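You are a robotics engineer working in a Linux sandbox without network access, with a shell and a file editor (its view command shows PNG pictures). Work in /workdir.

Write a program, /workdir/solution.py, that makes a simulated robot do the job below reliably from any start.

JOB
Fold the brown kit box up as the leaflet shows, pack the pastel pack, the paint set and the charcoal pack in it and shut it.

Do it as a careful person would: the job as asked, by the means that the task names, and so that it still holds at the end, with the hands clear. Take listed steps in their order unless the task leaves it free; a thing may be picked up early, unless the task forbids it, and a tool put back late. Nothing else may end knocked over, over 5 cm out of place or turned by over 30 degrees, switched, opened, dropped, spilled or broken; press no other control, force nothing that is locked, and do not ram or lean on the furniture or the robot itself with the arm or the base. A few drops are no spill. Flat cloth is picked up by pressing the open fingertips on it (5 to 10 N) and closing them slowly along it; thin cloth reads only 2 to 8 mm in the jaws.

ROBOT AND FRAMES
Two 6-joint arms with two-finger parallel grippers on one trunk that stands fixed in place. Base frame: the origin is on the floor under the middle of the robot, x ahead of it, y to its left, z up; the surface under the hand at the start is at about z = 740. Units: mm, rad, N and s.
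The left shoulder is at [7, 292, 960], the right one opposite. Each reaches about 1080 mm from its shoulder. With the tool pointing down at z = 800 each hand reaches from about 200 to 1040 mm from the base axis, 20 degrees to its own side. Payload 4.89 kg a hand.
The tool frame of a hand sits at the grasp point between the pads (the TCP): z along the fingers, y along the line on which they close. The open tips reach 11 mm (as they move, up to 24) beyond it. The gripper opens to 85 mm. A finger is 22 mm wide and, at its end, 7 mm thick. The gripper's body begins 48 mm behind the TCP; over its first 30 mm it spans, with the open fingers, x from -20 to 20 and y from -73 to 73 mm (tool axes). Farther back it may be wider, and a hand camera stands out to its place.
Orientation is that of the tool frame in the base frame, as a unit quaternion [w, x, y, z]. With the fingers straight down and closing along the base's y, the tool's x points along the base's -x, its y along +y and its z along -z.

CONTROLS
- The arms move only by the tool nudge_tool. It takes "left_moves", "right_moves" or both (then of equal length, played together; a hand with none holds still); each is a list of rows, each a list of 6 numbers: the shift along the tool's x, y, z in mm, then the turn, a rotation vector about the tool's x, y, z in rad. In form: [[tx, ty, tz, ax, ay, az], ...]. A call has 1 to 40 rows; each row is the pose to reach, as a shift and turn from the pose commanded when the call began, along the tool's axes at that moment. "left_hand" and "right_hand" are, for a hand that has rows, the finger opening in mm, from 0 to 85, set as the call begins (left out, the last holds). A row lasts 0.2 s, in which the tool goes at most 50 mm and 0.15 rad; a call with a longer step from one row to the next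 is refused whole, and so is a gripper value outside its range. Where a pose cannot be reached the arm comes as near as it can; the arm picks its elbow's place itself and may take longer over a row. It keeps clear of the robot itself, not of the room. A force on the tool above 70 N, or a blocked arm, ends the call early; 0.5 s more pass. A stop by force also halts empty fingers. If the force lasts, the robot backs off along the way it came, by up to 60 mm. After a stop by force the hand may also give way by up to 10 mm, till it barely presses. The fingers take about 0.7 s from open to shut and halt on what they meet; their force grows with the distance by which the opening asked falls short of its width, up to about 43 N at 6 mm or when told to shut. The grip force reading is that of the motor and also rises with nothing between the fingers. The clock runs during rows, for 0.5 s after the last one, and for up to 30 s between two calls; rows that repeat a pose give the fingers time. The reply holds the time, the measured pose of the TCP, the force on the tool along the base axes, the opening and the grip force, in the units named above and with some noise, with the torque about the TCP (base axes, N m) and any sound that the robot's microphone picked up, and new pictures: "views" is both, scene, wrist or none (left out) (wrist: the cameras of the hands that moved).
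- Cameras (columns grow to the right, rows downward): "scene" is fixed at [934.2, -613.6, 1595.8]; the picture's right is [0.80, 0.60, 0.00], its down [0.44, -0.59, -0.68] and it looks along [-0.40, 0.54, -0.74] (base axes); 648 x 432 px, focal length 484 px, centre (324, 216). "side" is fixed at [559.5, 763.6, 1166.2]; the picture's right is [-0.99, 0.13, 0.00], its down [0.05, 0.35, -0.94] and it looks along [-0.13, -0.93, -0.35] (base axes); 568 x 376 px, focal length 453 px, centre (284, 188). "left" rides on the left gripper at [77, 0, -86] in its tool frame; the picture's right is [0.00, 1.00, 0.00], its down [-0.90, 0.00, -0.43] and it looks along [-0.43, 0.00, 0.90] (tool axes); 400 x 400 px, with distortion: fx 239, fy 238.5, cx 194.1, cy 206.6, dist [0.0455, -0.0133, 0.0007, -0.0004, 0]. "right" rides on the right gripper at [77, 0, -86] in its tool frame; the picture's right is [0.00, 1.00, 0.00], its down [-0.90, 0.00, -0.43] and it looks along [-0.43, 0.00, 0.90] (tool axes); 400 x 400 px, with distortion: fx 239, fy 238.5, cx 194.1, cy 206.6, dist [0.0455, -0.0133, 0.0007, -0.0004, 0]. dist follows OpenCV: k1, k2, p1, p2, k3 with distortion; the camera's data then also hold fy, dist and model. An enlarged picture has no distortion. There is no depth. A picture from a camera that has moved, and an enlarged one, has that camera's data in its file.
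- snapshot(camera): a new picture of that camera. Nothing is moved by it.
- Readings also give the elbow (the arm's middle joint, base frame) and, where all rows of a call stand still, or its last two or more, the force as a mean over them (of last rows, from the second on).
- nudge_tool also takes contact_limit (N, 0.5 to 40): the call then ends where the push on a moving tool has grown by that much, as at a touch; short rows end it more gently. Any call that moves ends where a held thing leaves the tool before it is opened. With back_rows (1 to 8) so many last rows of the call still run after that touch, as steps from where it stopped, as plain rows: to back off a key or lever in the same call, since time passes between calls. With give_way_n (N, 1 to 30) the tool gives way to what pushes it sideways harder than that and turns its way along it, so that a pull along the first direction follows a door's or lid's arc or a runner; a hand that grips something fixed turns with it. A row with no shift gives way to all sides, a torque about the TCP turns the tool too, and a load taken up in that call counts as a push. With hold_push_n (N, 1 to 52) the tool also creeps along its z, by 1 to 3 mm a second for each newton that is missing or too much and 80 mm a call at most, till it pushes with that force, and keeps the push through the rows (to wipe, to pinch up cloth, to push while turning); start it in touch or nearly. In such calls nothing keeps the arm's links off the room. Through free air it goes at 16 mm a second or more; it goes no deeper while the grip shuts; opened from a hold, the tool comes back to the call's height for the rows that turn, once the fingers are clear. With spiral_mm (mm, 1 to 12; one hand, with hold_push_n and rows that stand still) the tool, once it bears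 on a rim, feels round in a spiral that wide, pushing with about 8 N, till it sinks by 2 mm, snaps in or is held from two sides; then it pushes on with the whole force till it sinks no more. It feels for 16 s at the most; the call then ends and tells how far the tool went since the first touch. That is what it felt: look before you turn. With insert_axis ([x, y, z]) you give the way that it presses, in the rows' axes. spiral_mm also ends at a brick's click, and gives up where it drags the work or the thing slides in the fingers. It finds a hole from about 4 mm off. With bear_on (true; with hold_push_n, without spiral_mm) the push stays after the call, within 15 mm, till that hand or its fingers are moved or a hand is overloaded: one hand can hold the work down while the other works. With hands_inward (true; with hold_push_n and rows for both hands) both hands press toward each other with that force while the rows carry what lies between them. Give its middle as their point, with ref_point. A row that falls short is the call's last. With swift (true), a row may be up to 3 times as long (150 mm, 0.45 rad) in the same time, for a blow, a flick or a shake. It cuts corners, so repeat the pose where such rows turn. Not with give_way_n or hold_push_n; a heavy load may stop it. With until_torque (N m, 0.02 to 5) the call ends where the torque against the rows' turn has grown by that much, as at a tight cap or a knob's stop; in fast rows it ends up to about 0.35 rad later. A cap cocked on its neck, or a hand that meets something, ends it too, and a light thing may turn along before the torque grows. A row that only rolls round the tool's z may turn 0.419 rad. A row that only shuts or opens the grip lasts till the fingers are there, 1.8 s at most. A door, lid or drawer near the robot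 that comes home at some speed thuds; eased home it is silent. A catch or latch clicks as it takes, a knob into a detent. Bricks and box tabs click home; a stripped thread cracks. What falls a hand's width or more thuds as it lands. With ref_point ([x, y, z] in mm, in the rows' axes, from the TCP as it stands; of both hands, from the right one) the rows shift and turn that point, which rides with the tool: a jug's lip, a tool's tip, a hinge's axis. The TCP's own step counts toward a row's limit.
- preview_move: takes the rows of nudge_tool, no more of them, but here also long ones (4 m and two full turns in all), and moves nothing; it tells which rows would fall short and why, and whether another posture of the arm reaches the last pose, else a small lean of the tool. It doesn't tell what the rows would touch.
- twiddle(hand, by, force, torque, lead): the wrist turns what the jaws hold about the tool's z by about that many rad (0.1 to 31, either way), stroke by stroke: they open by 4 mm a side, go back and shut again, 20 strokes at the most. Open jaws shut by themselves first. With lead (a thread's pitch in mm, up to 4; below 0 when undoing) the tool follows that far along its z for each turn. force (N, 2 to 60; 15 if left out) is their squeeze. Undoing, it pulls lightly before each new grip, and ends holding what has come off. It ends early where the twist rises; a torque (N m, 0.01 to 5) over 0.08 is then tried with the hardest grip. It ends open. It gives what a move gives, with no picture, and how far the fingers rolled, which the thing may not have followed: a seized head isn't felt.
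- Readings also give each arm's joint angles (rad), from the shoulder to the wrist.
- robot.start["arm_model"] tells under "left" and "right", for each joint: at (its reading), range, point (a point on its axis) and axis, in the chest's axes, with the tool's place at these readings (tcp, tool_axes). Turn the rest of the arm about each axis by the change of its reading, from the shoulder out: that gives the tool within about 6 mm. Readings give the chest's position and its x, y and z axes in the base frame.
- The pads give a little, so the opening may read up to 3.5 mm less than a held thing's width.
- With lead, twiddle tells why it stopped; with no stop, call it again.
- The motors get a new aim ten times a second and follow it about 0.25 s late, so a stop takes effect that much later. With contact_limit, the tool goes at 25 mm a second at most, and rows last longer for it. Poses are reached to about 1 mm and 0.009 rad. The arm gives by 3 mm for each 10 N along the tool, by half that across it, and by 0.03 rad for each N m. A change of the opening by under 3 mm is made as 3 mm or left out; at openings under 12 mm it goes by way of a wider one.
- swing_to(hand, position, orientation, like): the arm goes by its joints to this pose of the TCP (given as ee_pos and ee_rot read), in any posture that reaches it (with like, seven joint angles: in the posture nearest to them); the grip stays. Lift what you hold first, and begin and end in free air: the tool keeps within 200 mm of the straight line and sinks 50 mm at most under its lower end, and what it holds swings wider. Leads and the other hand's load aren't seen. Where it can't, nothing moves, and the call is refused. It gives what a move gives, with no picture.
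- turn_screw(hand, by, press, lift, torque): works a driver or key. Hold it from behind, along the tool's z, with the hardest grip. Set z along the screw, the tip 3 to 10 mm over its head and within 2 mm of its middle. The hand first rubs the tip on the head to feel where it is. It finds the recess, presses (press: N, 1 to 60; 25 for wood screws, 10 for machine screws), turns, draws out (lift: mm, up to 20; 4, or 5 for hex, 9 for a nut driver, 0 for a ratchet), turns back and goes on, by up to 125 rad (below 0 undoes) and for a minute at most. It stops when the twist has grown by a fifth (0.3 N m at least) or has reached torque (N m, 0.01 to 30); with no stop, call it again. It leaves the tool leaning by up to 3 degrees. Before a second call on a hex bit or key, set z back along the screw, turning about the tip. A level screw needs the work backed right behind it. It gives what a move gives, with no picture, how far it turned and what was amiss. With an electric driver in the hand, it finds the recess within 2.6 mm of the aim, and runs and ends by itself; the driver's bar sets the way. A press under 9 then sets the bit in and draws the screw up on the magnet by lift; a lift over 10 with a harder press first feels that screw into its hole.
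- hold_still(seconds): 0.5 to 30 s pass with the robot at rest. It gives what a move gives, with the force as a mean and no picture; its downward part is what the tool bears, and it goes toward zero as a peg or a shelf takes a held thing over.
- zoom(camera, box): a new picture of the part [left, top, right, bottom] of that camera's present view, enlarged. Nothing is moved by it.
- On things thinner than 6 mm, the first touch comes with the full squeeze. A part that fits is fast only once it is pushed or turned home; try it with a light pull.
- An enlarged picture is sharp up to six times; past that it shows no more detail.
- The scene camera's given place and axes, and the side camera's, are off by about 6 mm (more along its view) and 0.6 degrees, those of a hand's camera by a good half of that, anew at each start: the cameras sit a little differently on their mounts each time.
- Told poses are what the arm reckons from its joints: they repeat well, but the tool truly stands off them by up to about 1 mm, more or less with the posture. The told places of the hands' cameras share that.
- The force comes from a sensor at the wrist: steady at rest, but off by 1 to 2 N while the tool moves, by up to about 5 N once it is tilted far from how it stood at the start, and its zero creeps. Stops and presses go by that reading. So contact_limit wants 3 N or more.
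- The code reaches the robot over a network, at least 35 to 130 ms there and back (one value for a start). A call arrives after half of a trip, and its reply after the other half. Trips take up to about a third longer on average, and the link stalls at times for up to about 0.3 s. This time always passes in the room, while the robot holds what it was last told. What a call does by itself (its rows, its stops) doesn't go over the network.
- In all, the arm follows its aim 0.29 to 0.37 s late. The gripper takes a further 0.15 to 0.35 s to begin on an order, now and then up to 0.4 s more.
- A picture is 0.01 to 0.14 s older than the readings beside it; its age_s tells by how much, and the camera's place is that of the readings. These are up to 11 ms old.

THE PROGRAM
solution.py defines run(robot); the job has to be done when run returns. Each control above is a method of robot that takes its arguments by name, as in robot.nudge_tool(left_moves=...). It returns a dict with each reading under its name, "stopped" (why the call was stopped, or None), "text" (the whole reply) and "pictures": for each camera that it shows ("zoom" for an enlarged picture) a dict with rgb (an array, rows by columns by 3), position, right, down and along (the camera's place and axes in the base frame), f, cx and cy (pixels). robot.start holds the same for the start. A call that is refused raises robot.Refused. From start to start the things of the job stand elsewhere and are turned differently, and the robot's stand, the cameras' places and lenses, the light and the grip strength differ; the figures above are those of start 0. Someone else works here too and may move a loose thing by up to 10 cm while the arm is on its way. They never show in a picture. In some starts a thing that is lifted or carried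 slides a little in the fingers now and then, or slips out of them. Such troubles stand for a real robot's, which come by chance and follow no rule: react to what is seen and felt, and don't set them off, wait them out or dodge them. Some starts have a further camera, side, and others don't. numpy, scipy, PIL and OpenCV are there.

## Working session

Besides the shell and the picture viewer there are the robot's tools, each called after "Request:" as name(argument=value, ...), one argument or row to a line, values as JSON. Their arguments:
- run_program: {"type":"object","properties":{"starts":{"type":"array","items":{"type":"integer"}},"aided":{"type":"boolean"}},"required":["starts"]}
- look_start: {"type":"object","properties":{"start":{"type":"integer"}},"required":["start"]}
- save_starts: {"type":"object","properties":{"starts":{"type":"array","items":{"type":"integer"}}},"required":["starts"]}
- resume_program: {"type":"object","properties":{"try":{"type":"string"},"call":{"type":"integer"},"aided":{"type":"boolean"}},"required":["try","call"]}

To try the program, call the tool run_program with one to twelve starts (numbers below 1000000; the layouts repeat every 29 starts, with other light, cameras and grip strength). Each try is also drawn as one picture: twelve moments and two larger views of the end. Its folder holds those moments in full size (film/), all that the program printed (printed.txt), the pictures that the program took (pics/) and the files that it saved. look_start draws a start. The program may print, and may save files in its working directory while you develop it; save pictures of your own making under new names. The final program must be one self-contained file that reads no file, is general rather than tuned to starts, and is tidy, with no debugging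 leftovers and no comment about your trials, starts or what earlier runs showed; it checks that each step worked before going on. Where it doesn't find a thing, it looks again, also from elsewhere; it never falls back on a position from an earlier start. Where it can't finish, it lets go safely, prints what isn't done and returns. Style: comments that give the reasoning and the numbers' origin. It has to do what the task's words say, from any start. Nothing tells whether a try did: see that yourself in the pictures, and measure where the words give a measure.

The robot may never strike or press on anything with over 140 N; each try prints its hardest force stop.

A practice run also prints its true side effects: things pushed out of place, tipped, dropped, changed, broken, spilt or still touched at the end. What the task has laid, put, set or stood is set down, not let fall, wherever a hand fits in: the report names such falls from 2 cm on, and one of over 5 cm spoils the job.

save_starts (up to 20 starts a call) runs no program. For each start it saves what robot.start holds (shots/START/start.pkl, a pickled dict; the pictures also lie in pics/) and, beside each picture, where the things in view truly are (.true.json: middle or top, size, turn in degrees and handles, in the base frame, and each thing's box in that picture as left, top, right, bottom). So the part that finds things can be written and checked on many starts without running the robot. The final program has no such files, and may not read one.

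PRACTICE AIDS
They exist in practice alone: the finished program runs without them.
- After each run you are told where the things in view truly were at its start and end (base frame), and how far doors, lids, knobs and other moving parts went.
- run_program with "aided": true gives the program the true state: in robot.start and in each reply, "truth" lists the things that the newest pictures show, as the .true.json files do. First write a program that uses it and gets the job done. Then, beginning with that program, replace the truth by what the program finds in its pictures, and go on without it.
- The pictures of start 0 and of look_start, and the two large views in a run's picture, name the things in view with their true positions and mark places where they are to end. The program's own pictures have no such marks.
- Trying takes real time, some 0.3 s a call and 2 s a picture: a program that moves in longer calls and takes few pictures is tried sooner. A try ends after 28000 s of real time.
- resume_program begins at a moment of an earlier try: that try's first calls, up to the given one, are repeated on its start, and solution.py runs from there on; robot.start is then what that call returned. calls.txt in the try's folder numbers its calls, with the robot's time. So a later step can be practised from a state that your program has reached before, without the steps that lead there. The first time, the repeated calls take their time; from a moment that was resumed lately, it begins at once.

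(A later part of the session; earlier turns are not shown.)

```bash
cd /workdir && wc -l src/*.py && cat src/a_head.py && cat src/c_arm.py
```

```text
  189 src/a_head.py
  260 src/b_vision.py
  141 src/c_arm.py
  933 src/d_job.py
   20 src/e_run.py
  115 src/z_dev.py
 1658 total
"""Fold the brown kit box, pack the three packs in it and shut it.

The box is a model of hinged panels, fitted to the hand cameras' pictures after every step.
A panel is folded by one closed fingertip that follows its arc while the other hand holds the
card down. Card springs back, so each crease is taken well past its goal, then measured, and
corrected if need be. The panels go home in the leaflet's order: sides, ears, front wall, inner
wall, back wall, wings and flap, lid. Inner wall, wings and flap are creased ahead of their
turn, while the table still backs them.

Lengths are mm, angles degrees, forces N. The box frame has its origin on the table under the
middle of the box's floor, u toward the lid, v to the left of that, z up.
"""
import copy
from functools import partial

import cv2
import numpy as np
from scipy.optimize import least_squares
from scipy.spatial.distance import cdist
from scipy.spatial.transform import Rotation

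TABLE = 740.0       # as told; a finger that has to be exact about it feels for it
UP = np.array([0.0, 0.0, 1.0])
HANDS = ("left", "right")
SIGN = {"left": 1, "right": -1}
OTHER = {"left": "right", "right": "left"}


class Setback(Exception):
    """A move did not go as planned: lift the hands, look again and try anew."""


class Unfinished(Exception):
    """The job cannot be taken any further."""


def sin(a):
    return np.sin(np.radians(a))


def cos(a):
    return np.cos(np.radians(a))


def heading(a):
    """The level unit vector at angle a from the first axis."""
    return np.array([cos(a), sin(a), 0.0])


def rising(a):
    """The unit vector that rises at angle a from the first axis."""
    return np.array([cos(a), 0.0, sin(a)])


def turn(axis, a):
    """The rotation matrix about a unit axis."""
    x, y, z = axis
    k = np.array([[0, -z, y], [z, 0, -x], [-y, x, 0]])
    return np.eye(3) + sin(a) * k + (1 - cos(a)) * k @ k


def wrap(a, period=360.0):
    return (a + period / 2) % period - period / 2


def unit(vectors):
    return vectors / np.maximum(np.linalg.norm(vectors, axis=-1, keepdims=True), 1e-9)


def ramp(x, zero, one):
    return np.clip((x - zero) / (one - zero), 0, 1)


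# ------------------------------------------------------------------------------ the things

# The kit's die cut, measured on a rectified picture of the flat blank.
CARD = 1.6                                  # thickness; the creases lie at half of it
SIDE_V, SIDE_LEN = 86.0, 53.3               # a side's crease, and its height
EAR_U = 62.4                                # the ears' creases on the sides
FRONT_U, BACK_U, WALL = -64.7, 64.6, 53.0   # front and back wall: creases and height
TOP_U, INNER_U, INNER_END = -117.7, -122.4, -174.5
LID_U, LID_LEN = BACK_U + WALL, 122.0
FLAP_U, FLAP_LEN = LID_U + LID_LEN, 46.0
WING_V, WING_LEN = 82.6, 45.9
RIM = WALL + CARD                           # top of the folded walls


def mirrored(half):
    return half + [(u, -v) for u, v in reversed(half)]


def box_panels():
    """name: (parent, a point of its crease, the heading in which it leaves it, outline)."""
    panels = {
        "floor": (None, None, None, mirrored([(FRONT_U, SIDE_V), (BACK_U, SIDE_V)])),
        "front": ("floor", (FRONT_U, 0), 180, mirrored([(TOP_U, SIDE_V), (FRONT_U, SIDE_V)])),
        "top": ("front", (TOP_U, 0), 180, mirrored([(INNER_U, 84), (TOP_U, 84)])),
        # The outline takes in a third of the 2 mm tabs, their share of that edge.
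        "inner": ("top", (INNER_U, 0), 180, mirrored([(INNER_END - 0.7, 81), (INNER_U, 84)])),
        "back": ("floor", (BACK_U, 0), 0, mirrored([(BACK_U, SIDE_V), (LID_U, SIDE_V)])),
        "lid": ("back", (LID_U, 0), 0, mirrored([(LID_U, WING_V), (FLAP_U, WING_V)])),
        "flap": ("lid", (FLAP_U, 0), 0, mirrored([(FLAP_U, 78.5), (FLAP_U + FLAP_LEN, 66.5)])),
    }
    rim, wing = SIDE_V + SIDE_LEN, WING_V + WING_LEN
    for hand, s in SIGN.items():
        def on_side(outline):
            return [(u, s * v) for u, v in outline]
        panels[f"{hand} side"] = ("floor", (0, s * SIDE_V), 90 * s, on_side(
            [(-EAR_U, SIDE_V), (-EAR_U, rim), (EAR_U, rim), (EAR_U, SIDE_V)]))
        for end, e, tip in (("front", -1, -122.5), ("back", 1, 120.5)):
            panels[f"{hand} {end} ear"] = (f"{hand} side", (e * EAR_U, 0), 90 - 90 * e, on_side(
                [(e * EAR_U, 87.5), (e * EAR_U, 137.7), (tip - 20 * e, 137.7), (tip, 128), (tip, 87.5)]))
        panels[f"{hand} wing"] = ("lid", (0, s * WING_V), 90 * s, on_side(
            [(123, WING_V), (126.5, 95), (139, 109), (155, 120), (172.5, wing), (217, wing), (235, WING_V)]))
    return panels


class Thing:
    """Flat convex panels on hinges. state holds x, y, yaw and the angle of each hinge."""

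    SPACING = 5.0       # between the points by which its edges are traced

    def __init__(self, name, panels, level, thickness):
        self.name, self.panels, self.level, self.thickness = name, panels, level, thickness
        self.state = dict.fromkeys(["x", "y", "yaw"] + list(panels)[1:], 0.0)
        most = max(len(p[3]) for p in panels.values())
        corners, samples = [], []
        for i, (*_, outline) in enumerate(panels.values()):
            ring = np.array([(u, v, 0.0) for u, v in outline])
            corners.append(ring[np.minimum(np.arange(most), len(ring) - 1)])
            for a, b in zip(ring, np.roll(ring, -1, 0)):
                length = np.linalg.norm(b - a)
                along = (b - a) / length
                out = np.cross(along, UP)
                out *= np.sign(out @ (a - ring.mean(0)))
                n = int(length / self.SPACING)
                samples += [np.r_[i, a + (b - a) * (k + 0.5) / n, along, out] for k in range(n)]
        samples = np.array(samples)
        self.corners = np.array(corners)
        self.owner = samples[:, 0].astype(int)
        self.points, self.along, self.out = np.split(samples[:, 1:], 3, axis=1)

    def __getitem__(self, key):
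        return self.state[key]

    def frames(self, state):
        """Rotation and shift from the flat layout to the base frame, for each panel."""
        found = {}
        for name, (parent, crease, leaves, _) in self.panels.items():
            if parent is None:
                found[name] = turn(UP, state["yaw"]), np.array([state["x"], state["y"], TABLE + self.level])
            else:
                rot, shift = found[parent]
                bent, pivot = rot @ turn(heading(leaves - 90), state[name]), np.array([*crease, 0.0])
                found[name] = bent, shift + rot @ pivot - bent @ pivot
        return tuple(map(np.array, zip(*found.values())))

    def outlines(self, state=None):
        rot, shift = self.frames(state or self.state)
        return np.einsum("fij,fkj->fki", rot, self.corners) + shift[:, None]

    def to_base(self, points):
        return np.asarray(points, float) @ turn(UP, self["yaw"]).T + [self["x"], self["y"], TABLE]

    def to_own(self, points):
        return (np.asarray(points, float) - [self["x"], self["y"], TABLE]) @ turn(UP, self["yaw"])


class Pack(Thing):
    """A block, modelled as a top with four sides that hang from it."""

    def __init__(self, name, length, width, height):
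        a, b, h = length / 2, width / 2, height
        panels = {"top": (None, None, None, mirrored([(-a, b), (a, b)]))}
        for s in (1, -1):
            panels[f"end {s}"] = ("top", (s * a, 0), 90 - 90 * s, mirrored([(s * a, b), (s * (a + h), b)]))
            panels[f"side {s}"] = ("top", (0, s * b), 90 * s,
                                   [(-a, s * b), (-a, s * (b + h)), (a, s * (b + h)), (a, s * b)])
        # It lies on the table or on the card: half way between the two is within 1 mm of either.
        super().__init__(name, panels, height + CARD / 2, 0.0)
        self.state.update(dict.fromkeys(list(panels)[1:], -90.0))
        self.length, self.width, self.height = length, width, height

    def face(self):
        """A grid of points on its top."""
        return self.to_base([[(a * self.length, b * self.width, self.level) for a in (-0.4, -0.2, 0, 0.2, 0.4)]
                             for b in (-0.3, 0, 0.3)])


# ------------------------------------------------------------------------------------ arms

DOWN = np.diag([-1.0, 1.0, -1.0])       # fingers straight down, camera toward the robot
CAMERA = np.array([77.0, 0.0, -86.0])   # the hand camera's place in the tool frame
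FINGER = 11.0                           # half a finger's width


def tip_length(gap):
    """How far the fingertips reach beyond the TCP: they swing on links 57 mm long."""
    return np.sqrt(57.0 ** 2 - (gap / 2 - 6) ** 2) - 33.1


def attitude(facing, lean=(0, 0)):
    """The tool with its camera on the heading facing, and the wrist leaning by the level vector lean."""
    tilt = Rotation.from_rotvec(np.cross(UP, [*lean[:2], 0.0]), degrees=True).as_matrix()
    return tilt @ turn(UP, facing - 180) @ DOWN


def facing_and_lean(rot):
    """The inverse of attitude."""
    wrist = -rot[:, 2]
    lean = unit(wrist[:2]) * np.degrees(np.arccos(np.clip(wrist[2], -1, 1)))
    upright = (attitude(180, lean) @ DOWN).T @ rot
    return np.degrees(np.arctan2(upright[1, 0], upright[0, 0])), lean


def turn_between(a, b):
    return Rotation.from_matrix(a.T @ b).as_rotvec()


class Arm:
    """One arm, moved by poses (position, rotation matrix) of its TCP in the base frame."""

    def __init__(self, robot, name):
        self.robot, self.name, self.reply = robot, name, robot.start
        self.aim = self.pose        # rows count from the commanded pose, so it is kept track of

    @property
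    def pose(self):
        w, x, y, z = self.reply[f"{self.name}_ee_rot"]
        return np.array(self.reply[f"{self.name}_ee_pos"], float), Rotation.from_quat([x, y, z, w]).as_matrix()

    @property
    def force(self):
        return np.array(self.reply[f"{self.name}_wrist_force"], float)

    @property
    def gap(self):
        return self.reply[f"{self.name}_finger_gap"]

    def rows(self, poses):
        place, rot = self.aim
        return [np.r_[(p - place) @ rot, turn_between(rot, r)].tolist() for p, r in poses]

    def move(self, poses, step=40.0, gap=None, touch=None, spin=0.14, **options):
        """Go through the poses, by at most step mm and spin rad a row. True if it ended at a touch.

        A call that ends because a held thing slipped is left to the caller's check of its grip.
        """
        path = []
        for (p0, r0), (p1, r1) in zip([self.aim] + poses, poses):
            twist = turn_between(r0, r1)
            n = int(max(np.linalg.norm(p1 - p0) / step, np.linalg.norm(twist) / spin) + 0.999) or 1
            path += [(p0 + (p1 - p0) * k / n, r0 @ Rotation.from_rotvec(twist * k / n).as_matrix())
                     for k in range(1, n + 1)]
        if touch is not None:
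            options["contact_limit"] = touch
        if gap is not None:
            options[f"{self.name}_hand"] = float(gap)
        for first in range(0, len(path), 40):
            part = path[first:first + 40]
            self.reply = self.robot.nudge_tool(**{f"{self.name}_moves": self.rows(part)}, **options)
            why = self.reply["stopped"]
            self.aim = self.pose if why else part[-1]
            if why and touch is not None and "as much as was asked" in why:
                return True
            if why and "left the tool" not in why:
                raise Setback(f"the {self.name} arm was stopped")
            if why:
                return False
        return False

    def feel(self, poses, step=5.0, limit=5.0, **options):
        """A move through what should be free air."""
        if self.move(poses, step, touch=limit, **options):
            raise Setback(f"the {self.name} hand met something")

    def grip(self, gap):
        self.move([self.aim] * 3, gap=gap)      # the fingers may take 0.7 s to begin

    def wait(self, seconds):
        self.reply = self.robot.hold_still(seconds=seconds)

    def lift(self, height):
        """Rise straight up till the fingertips are at this height over the table."""
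        place, rot = self.aim
        rise = TABLE + height + tip_length(0) - place[2]
        if rise > 1:
            self.move([(place + rise * UP, rot)], 25)
            self.aim = self.pose

    def can_follow(self, poses):
        return "fall short" not in self.robot.preview_move(**{f"{self.name}_moves": self.rows(poses)})["text"]

    def route(self, goal, height):
        """From here to above the goal, at this height at least, with roll and lean changing evenly."""
        (start, rot), (place, goal_rot) = self.aim, goal
        (facing, lean), (goal_facing, goal_lean) = facing_and_lean(rot), facing_and_lean(goal_rot)
        over, roll = np.r_[place[:2], max(place[2], TABLE + height + tip_length(0))], wrap(goal_facing - facing)
        return [(start + (over - start) * t, attitude(facing + roll * t, lean + (goal_lean - lean) * t))
                for t in np.linspace(0, 1, 3 + int(abs(roll) / 45))[1:]]

    def unwind(self):
        """The wrist rolls 175 degrees to either side: from the middle, the short way round is the right one."""
        roll = SIGN[self.name] * np.degrees(self.reply[f"{self.name}_joint angles"][-1])     # the arms are mirrored
        if abs(roll) > 20:
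            place, (facing, lean) = self.aim[0], facing_and_lean(self.aim[1])
            turned = [(place, attitude(facing - roll * t, lean)) for t in (0.5, 1, 1)]
            if self.can_follow(turned):
                self.move(turned)
                self.aim = self.pose

    def travel(self, ways, height, gap=None):
        """Go, at this height or above, to the first pose of the first way that the arm can follow.

        Returns the index of that way.
        """
        self.lift(height)
        for index in [0, *range(len(ways))]:    # the best way gets a second chance with the wrist unwound
            way = ways[index]
            route = self.route(way[0], height)
            if self.can_follow(route + way):
                # The repeated rows let the arm, which follows 0.3 s late, catch up at the corner.
                self.move(route + route[-1:] + [way[0]] * 2, gap=gap)
                self.aim = self.pose
                if np.linalg.norm(self.aim[0] - way[0][0]) > 12:
                    raise Setback(f"the {self.name} arm fell short")
                return index
            self.unwind()
        raise Setback(f"the {self.name} arm cannot get there")
```

```bash
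cd /workdir && sed -n 1,420p src/d_job.py
```

```text
# --------------------------------------------------------------------------------- the job

def patch(middle, angle, length, width):
    """The corners of a level rectangle."""
    return np.array([np.asarray(middle)[:2] + (a * length * heading(angle) + b * width * heading(angle + 90))[:2] / 2
                     for a, b in ((1, 1), (-1, 1), (-1, -1), (1, -1))])


def clearance(a, b):
    """The widest gap between two convex outlines, seen from above; below 0 where they overlap."""
    a, b = a[:, :2], b[:, :2]
    sides = np.vstack([a - np.roll(a, 1, 0), b - np.roll(b, 1, 0)])
    sides = sides[np.linalg.norm(sides, axis=1) > 1e-3]
    normals = unit(sides[:, ::-1] * [1, -1]).T
    a, b = a @ normals, b @ normals
    return np.maximum(a.min(0) - b.max(0), b.min(0) - a.max(0)).max()


def roll_angles(total):
    """How a bend divides between the two creases of the 5 mm wall top: the outer one gives first."""
    top = float(np.interp(total, [0, 100, 180], [0, 10, 88]))
    return {"top": top, "inner": total - top}


# With the tabs home, the front wall has squared the sides and the ears that it holds.
LOCKED = {**roll_angles(180),
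          **dict.fromkeys(["front", "left side", "right side", "left front ear", "right front ear"], 90.0)}


class Job:
    """What is known of the table, and the steps of the job."""

    def __init__(self, robot):
        self.robot = robot
        self.arms = {hand: Arm(robot, hand) for hand in HANDS}
        self.mounts = {hand: np.zeros(6) for hand in HANDS}
        self.whites = {}                # the table's colour in each hand's first, high picture
        self.box = Thing("box", box_panels(), CARD / 2, CARD)
        self.packs = [Pack("pastel pack", 95, 48, 18), Pack("paint set", 80, 52, 17),
                      Pack("charcoal pack", 100, 32, 16)]
        self.overviews = []             # pictures of the table around the blank
        self.height = 125.0             # of the fingertips in transit: the front wall unrolled stands 110
        self.holder = None              # (hand, spot) while a fingertip holds the card down
        self.parked = set()
        self.carrying = None            # (hand, pack)
        self.grasp_offset = 0.0         # of the fingers from the carried pack's middle, along it
        self.fallen = {}                # pack: the hand that lost it, till it is known to lie flat
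        self.snags = dict.fromkeys(self.packs, 0)       # how often the hand was stopped on its way to each
        self.peaks = {}                 # how far each crease was last bent

    # ---- places

    def pose(self, point, facing, lean=(0, 0), x=0.0, y=0.0, gap=0.0):
        """The TCP's pose that puts the point (x, y) of the fingertips' plane at a point of the box frame."""
        rot = turn(UP, self.box["yaw"]) @ attitude(facing, lean)
        return self.box.to_base(point) - rot @ [x, y, tip_length(gap)], rot

    def tip(self, hand, x=0.0):
        """Where the closed fingertips are in the box frame."""
        place, rot = self.arms[hand].pose
        return self.box.to_own(place + rot @ [x, 0, tip_length(0)])

    def travel(self, hand, ways, gap=None, height=None):
        self.parked.discard(hand)
        if self.holder and self.holder[0] == hand:
            self.holder = None
        return self.arms[hand].travel(ways, height or self.height, gap)

    def park(self, hand):
        """Stand the hand off on its own side, clear of the other arm's work."""
        if hand not in self.parked:
            s = SIGN[hand]
            place = np.array([430, self.box["y"] + 330 * s, TABLE + 280])
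            self.travel(hand, [[(place + [dx, 0, 0], attitude(90 * s + 30 * s))] for dx in (0, 60)])
            self.parked.add(hand)

    @property
    def front_hand(self):
        """The arms must not cross, so each end of the box goes to the arm toward which it is turned."""
        return "right" if sin(self.box["yaw"]) > 0 else "left"

    def place_of(self, pack):
        return self.box.to_own([pack["x"], pack["y"], TABLE])

    def hand_for(self, pack):
        return "left" if self.place_of(pack)[1] > 0 else "right"

    def is_inside(self, pack):
        return (np.abs(self.place_of(pack)[:2]) < (BACK_U, SIDE_V)).all()

    def walls(self):
        """The outlines of the panels that rise from the table."""
        return [o for o in self.box.outlines() if o[:, 2].min() < TABLE + 10 < o[:, 2].max() - 10]

    # ---- looking

    def picture(self, hand):
        view = View(hand, self.robot.snapshot(camera=hand)["pictures"][hand], self.whites.get(hand))
        self.whites[hand] = view.white
        view.mount(self.mounts[hand])
        return view

    def look(self, hand, target, distance=250, tilt=25, azimuth=None):
        """A picture of a point of the box frame, from that far, that tilted and (by default) the hand's side."""
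        def eye_pose(azimuth):
            # The middle of what the fingers leave free lies 7.5 degrees off the tool's axis.
            rot = turn(UP, self.box["yaw"]) @ attitude(azimuth, (tilt - 7.5) * heading(azimuth))
            eye = self.box.to_base(target + distance * (sin(tilt) * heading(azimuth) + cos(tilt) * UP))
            return eye - rot @ CAMERA, rot
        azimuth = 90 * SIGN[hand] if azimuth is None else azimuth
        self.travel(hand, [[eye_pose(azimuth + d)] for d in (0, 20, -20, 45, -45)])
        return self.picture(hand)

    def sweep_table(self):
        """Pictures of all the table in reach, from high above."""
        views = []
        for hand, s in SIGN.items():
            for x, y in ((380, 60), (560, 60), (560, 280), (380, 280)):
                self.travel(hand, [[(np.array([x, y * s, TABLE + 360.0]), attitude(f))] for f in (180, 120 * s)])
                views.append(self.picture(hand))
            self.park(hand)
        return views

    def calibration_views(self):
        """Six pictures from each hand: the first and the last are for the packs beside the blank.

        Opposite headings part a camera's offset from the blank's place, and unlike distances
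        part its offset from its turn.
        """
        views = []
        for hand, s in SIGN.items():
            self.park(OTHER[hand])
            for target, distance, tilt, azimuth in (
                    ((0, 260 * s, 0), 450, 8, 90 * s), ((55, 0, 0), 330, 20, 90 * s), ((0, 60 * s, 0), 240, 25, 90 * s),
                    ((0, 0, 0), 300, 8, 180), ((55, 0, 0), 330, 10, -90 * s), ((0, 220 * s, 0), 430, 30, -90 * s)):
                views.append(self.look(hand, target, distance, tilt, azimuth))
        self.park("right")
        return views

    def survey(self):
        """Find the blank, and use its known outline to find how each camera sits on its hand."""
        box = self.box
        views = [View(name, data) for name, data in self.robot.start["pictures"].items()]
        for _ in range(3):      # from the first pictures; failing those, from a sweep of the table
            box.state.update(*search(box, views, (480, 0), 300, np.arange(-180, 180, 5.0)))
            views = self.calibration_views()
            box.state.update(*search(box, views, (box["x"], box["y"]), 130, box["yaw"] + np.arange(-30, 31, 2.0)))
            refine(box, views, POSE, spans=(10, 6))
            refine(box, views, POSE, self.mounts, (12, 8, 5, 3, 2))
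            if min(agreement(box, [view]) for i, view in enumerate(views) if 0 < i % 6 < 5) > 0.6:
                break
            self.mounts = {hand: np.zeros(6) for hand in HANDS}
            views = self.sweep_table()
        else:
            raise Unfinished("the kit box was not found")
        self.overviews = views
        for pack in self.packs:
            if not self.spot_pack(pack, views, (box["x"], box["y"]), 450):
                self.find_pack(pack)

    def read_box(self, views, scans=(), free=(), margin=2.0):
        """Fit the box to new pictures: try each list of guesses in scans, then fit the free hinges."""
        box, before = self.box, dict(self.box.state)
        for moved in (False, True):
            if moved:       # someone may have shifted it by up to 100 mm
                box.state.update(before)
                for reach, turns in ((130, np.arange(-45, 46, 5.0)), (30, np.arange(-6, 7, 2.0))):
                    box.state.update(*search(box, views, (box["x"], box["y"]), reach, box["yaw"] + turns))
            refine(box, views, POSE, spans=(8, 4) if moved else (5,))
            for guesses in scans:
                scan(box, views, guesses, margin)
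            refine(box, views, POSE + list(free), spans=(2 + margin, 3, 2))
            if agreement(box, views) > (0.5 if moved else 0.45):
                break
        else:
            box.state.update(before)
            raise Setback("the box is not as expected")
        for pack in self.packs:
            self.spot_pack(pack, views)
        if self.holder and np.linalg.norm(self.tip(self.holder[0])[:2] - self.holder[1]) > 12:
            raise Setback("the box is not under the holding finger as planned")

    def spot_pack(self, pack, views, middle=None, reach=130):
        """Update a pack's pose if these pictures show it, at its last place or within reach of middle."""
        before, walls = dict(pack.state), self.walls()

        def shown(view):
            # Read 5.5 mm from the edges, past the pack's own shadow; a part out of view counts against it.
            margin = 5.5 * view.data["f"] / np.linalg.norm(view.place - pack.to_base((0, 0, 0)))
            return agreement(pack, [view], margin) * view.read(view.free, view.pixels(pack.face())).mean()

        def fitted(pose):
            pack.state.update(pose)
            refine(pack, views, POSE, spans=(8, 4, 2))
            # The robot's dark base (within 200 mm) and the shaded foot of a wall can pass for a dark pack.
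            possible = pack["x"] > 200 and all(clearance(pack.outlines()[0], wall) > -6 for wall in walls)
            # Glare spoils single pictures, so the best one counts.
            return possible * max(map(shown, views)), dict(pack.state)

        # Where something still lies at the last place, it is the pack in glare, or only just shifted.
        if not middle and max(view.read(view.free - view.table - view.likeness["box"], view.pixels(pack.face())).mean()
                              for view in views) > 0.4:
            reach = 50
        score, pose = (0, None) if middle else fitted(before)
        found = score >= 0.42       # half of a clean fit; a shadow's edges are too soft for that
        if not found:
            guesses = search(pack, views, middle or (before["x"], before["y"]), reach, np.arange(0, 180, 10.0), 4)
            score, pose = max(map(fitted, guesses), key=lambda fit: fit[0])
            found = score >= 0.5        # the best of many guesses needs stronger proof
        pack.state.update(pose if found else before)
        return found

    def find_pack(self, pack):
        """Look for a pack from near, from other sides (it may shine), and then all over the table.

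        A new place counts once a second picture bears it out. Returns the hand on the pack's side.
        """
        for _ in range(3):
            for distance, tilt, aside in ((280, 25, 0), (420, 20, 180), (260, 3, 0), (300, 35, 45), (300, 35, -45)):
                if pack["x"]:       # zero till it is first seen
                    place, hand = self.place_of(pack), self.hand_for(pack)
                    try:
                        self.park(OTHER[hand])
                        view = self.look(hand, place, distance, tilt, (90 + aside) * SIGN[hand])
                    except Setback:
                        continue
                    if self.spot_pack(pack, [view]) and np.linalg.norm(pack.to_own(self.box.to_base(place))) < 15:
                        return hand
            self.spot_pack(pack, self.sweep_table(), (480, 0), 520)
        raise Unfinished(f"the {pack.name} was not found")

    # ---- trying and trying again

    def achieve(self, what, look, done, act, hold=None, tries=8):
        """Look, and act till done() holds; hold gives the arguments for holding the card down meanwhile."""
        for attempt in range(tries + 1):
            try:
                if hold:
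                    self.hold(*hold)
                look()
                if done():
                    return
                if attempt < tries:
                    act()
            except Setback as setback:
                print(f"{what}: {setback}")
                self.recover()
        raise Unfinished(what)

    def recover(self):
        """Take the hands off the work and find the box again, from both sides."""
        for _ in range(2):
            try:
                self.hands_off()
                views = []
                for hand, s in SIGN.items():
                    views.append(self.look(hand, (30, 40 * s, 30), 400, 20))
                    self.park(hand)
                return self.read_box(views)
            except Setback:
                pass

    def hands_off(self):
        if self.carrying:
            self.put_aside(*self.carrying)
        # The holder leaves last, so that the other hand cannot take the card along.
        for hand in sorted(HANDS, key=lambda hand: bool(self.holder) and self.holder[0] == hand):
            arm = self.arms[hand]
            if 1.5 < arm.gap < 12:      # it is pinching card
                arm.grip(arm.gap + 20)
            self.park(hand)

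    # ---- folding

    def hold(self, hand, spot, leans, push=25, level=CARD, facing=None):
        """Hold the card down with a closed fingertip, the wrist leaning out of the other's way."""
        if self.holder == (hand, spot):
            return
        self.park(OTHER[hand])
        arm, facing = self.arms[hand], facing or 90 * SIGN[hand]
        ways = [[self.pose((*spot, level + z), facing, lean) for z in (60, 8)] for lean in leans]
        place, rot = ways[self.travel(hand, ways, gap=0)][1]
        arm.feel([(place, rot)])
        arm.move([(place, rot)] * 8, hold_push_n=push, bear_on=True, insert_axis=(-UP @ rot).tolist())
        arm.aim = arm.pose[0] - 0.3 * push * UP, rot        # the arm gives 0.3 mm for each newton
        self.holder = hand, spot
        if arm.force[2] < push / 2 or self.tip(hand)[2] < level - 6:
            raise Setback("the finger does not bear on the card")

    def fold(self, hand, crease, out, length, start, peak, dwell, facing=None, radius=38):
        """Fold a panel that leaves the point crease on the heading out from the angle start to peak.

        A finger cannot get under a flat panel. It stands on the table, pushes against the cut
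        edge and rises: the rubber (friction about 1.2) takes the edge along. From 40 degrees on
        it slides down the panel's back to the given radius and pushes it over.
        """
        arm, outward, facing = self.arms[hand], heading(out), out if facing is None else facing
        x = -FINGER if facing == out else FINGER
        crease = np.array([*crease, 0.0])
        # The table's felt height, how far the finger presses past the edge, and the hand's twist:
        # each is settled further down, and the poses from then on take it up.
        floor, bite, twist = 0.0, 2.0, 0

        def tip(distance, z):
            # Leaning 2 degrees inward puts the edge of the tip that meets the card lowest.
            return self.pose(crease + distance * outward + z * UP, facing + twist, -2 * outward, x)

        def arc(a, off=0.0, low=0.0):
            """The pose with the panel at angle a; past upright the tip presses on it from above."""
            if a <= 90:
                push = np.interp(a, [35, 55], [bite, -CARD / 2])
                slide = (length - radius) * ramp(a, 40, 90)
                return tip(length * cos(a) - push + off, floor - low + length * sin(a) - slide)
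            z = radius * sin(a) + CARD / 2 * (1 - cos(a)) + 1.2 * ramp(a, 150, 180)
            return tip(radius * cos(a) + CARD / 2 * sin(a), floor + z)

        start = 0.0 if start < 4 else min(start, 90)
        if start < 40:
            self.make_room([self.box.to_base(np.c_[patch(crease + (length + 18) * outward, out, 26, 26), [0] * 4])])
        ways, twists = [], (0, 6, -6, 12, -12)      # a slight twist gets the wrist off its roll limit
        for twist in twists:
            ways.append([tip(length * cos(start) + 8, length * sin(start) + 25)] + [arc(a) for a in (start, 90, peak)])
        twist = twists[self.travel(hand, ways, gap=0)]
        if start >= 40:
            arm.feel([arc(start, 8)])
        else:
            edge, level = length * cos(start), length * sin(start) - 3
            arm.feel([tip(edge + 6, max(level, 5))] * 3)
            idle = arm.force
            if not start:
                touched = arm.move([tip(edge + 6, -6)], 2, touch=4)
                floor = self.tip(hand, x)[2]
                if not touched or abs(floor) > 3:
                    raise Setback("the finger did not land on the table")
                level = floor - 0.6
            arm.move([tip(edge + 6, level), tip(edge + 4, level)] + [tip(edge - bite, level)] * 3, 2)
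            # 6 N on the edge is twice what lifting takes; the table's friction comes on top.
            while bite < 7.5:
                force = arm.force - idle
                if force @ turn(UP, self.box["yaw"]) @ outward > 6 + max(force[2], 0):
                    break
                bite += 0.8
                arm.move([tip(edge - bite, level)] * 3)
            if not start:       # squashing the tip on the table seats the edge higher on the rubber
                arm.move([tip(edge - bite, floor - z) for z in (3, 6, 6, 3, 0)])
        low = 3 * bool(start)       # a raised edge is met 3 mm up the finger
        arm.move([arc(a, low=low * ramp(a, 90, 60)) for a in np.arange(start, min(peak, 60), 3)]
                 + [arc(a) for a in np.arange(max(start, 60), peak, 5)] + [arc(peak)] * 2)
        arm.wait(dwell)             # a crease that is held relaxes, and springs back less
        arm.move([arc(a) for a in np.arange(peak, 0.55 * peak - 15, -8)] + [arc(min(0.55 * peak - 15, 90), 6)])

    def unfold(self, hand, crease, out, length, start, goal):
        """Push a panel that was folded too far back from the inside; half of that push stays."""
        arm, outward, z = self.arms[hand], heading(out), 0.55 * length
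        least = start - 2 * (start - goal) - 3

        def tip(distance, z):
            return self.pose(np.array([*crease, z]) + distance * outward, out, x=FINGER)

        inside = min(length * cos(start), 0) - 7
        end = z / np.tan(np.radians(least)) if least < 90 else length * cos(least)
        self.travel(hand, [[tip(inside, length + 15), tip(end, z)]], gap=0)
        arm.feel([tip(inside, z)])
        arm.move([tip(end - CARD / 2, z)], 3)
        arm.wait(5)
        arm.move([tip(inside, z)], 4)

    def next_peak(self, hinge, first, goal):
        """A crease keeps about 0.6 of any further bend.

        A large shortfall rather means that the panel slipped off the finger or clung to it, and a
        crease bent too far stays weak, so the peak grows by small steps only.
        """
        now = self.box[hinge]
        if hinge not in self.peaks:
            self.peaks[hinge] = first
        elif now > goal - 25:
            self.peaks[hinge] = min(self.peaks[hinge] + min((goal - now) / 0.6, 8), 178)
        return self.peaks[hinge]

    def set_panel(self, hand, hinge, crease, length, window, first, dwell, look, hold, **how):
        """Fold a panel till it rests within a window of angles."""
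        out, goal = self.box.panels[hinge][2], np.mean(window)

        def act():
            now = self.box[hinge]
            if now > goal:
                self.unfold(hand, crease, out, length, now, goal)
            else:
                self.fold(hand, crease, out, length, now, self.next_peak(hinge, first, goal), dwell, **how)
            self.box.state[hinge] = goal

        self.achieve(f"folding the {hinge}", look, lambda: window[0] <= self.box[hinge] <= window[1], act, hold)

    def look_at(self, hand, target, *hinges, free=()):
        """A look for achieve that measures these hinges, each anywhere from flat to 150 degrees."""
        scans = [[{hinge: a} for a in np.arange(0, 151, 3.0)] for hinge in hinges]
        return lambda: self.read_box([self.look(hand, target)], scans, hinges + free)

    def side_hold(self, hand):
        """While a hand works on its side, the other holds the far half of the floor."""
        return OTHER[hand], (0, -35 * SIGN[hand]), [(0, -22 * SIGN[hand])]

    def raise_side(self, hand):
        """Just short of upright: past 90 degrees the ears would dig into the floor as they swing.

        Here and below, the first peak is the goal divided by the share of a bend that a crease keeps.
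        """
        s, side = SIGN[hand], f"{hand} side"
        self.set_panel(hand, side, (0, SIDE_V * s), SIDE_LEN, (78, 88), 144, 15,
                       self.look_at(hand, (0, 65 * s, 25), side), self.side_hold(hand))

    def turn_ears(self, hand):
        """From 76 degrees on, the front and back wall push an ear the rest of the way."""
        s, side = SIGN[hand], f"{hand} side"
        ears = {-1: f"{hand} front ear", 1: f"{hand} back ear"}
        for e, ear in ears.items():
            self.achieve(f"folding the {ear}", self.look_at(hand, (0, 65 * s, 25), ear, free=(side,)),
                         lambda: self.box[ear] > 76, lambda: self.turn_ear(hand, e, ear), self.side_hold(hand))
        if self.box[side] < 85:
```

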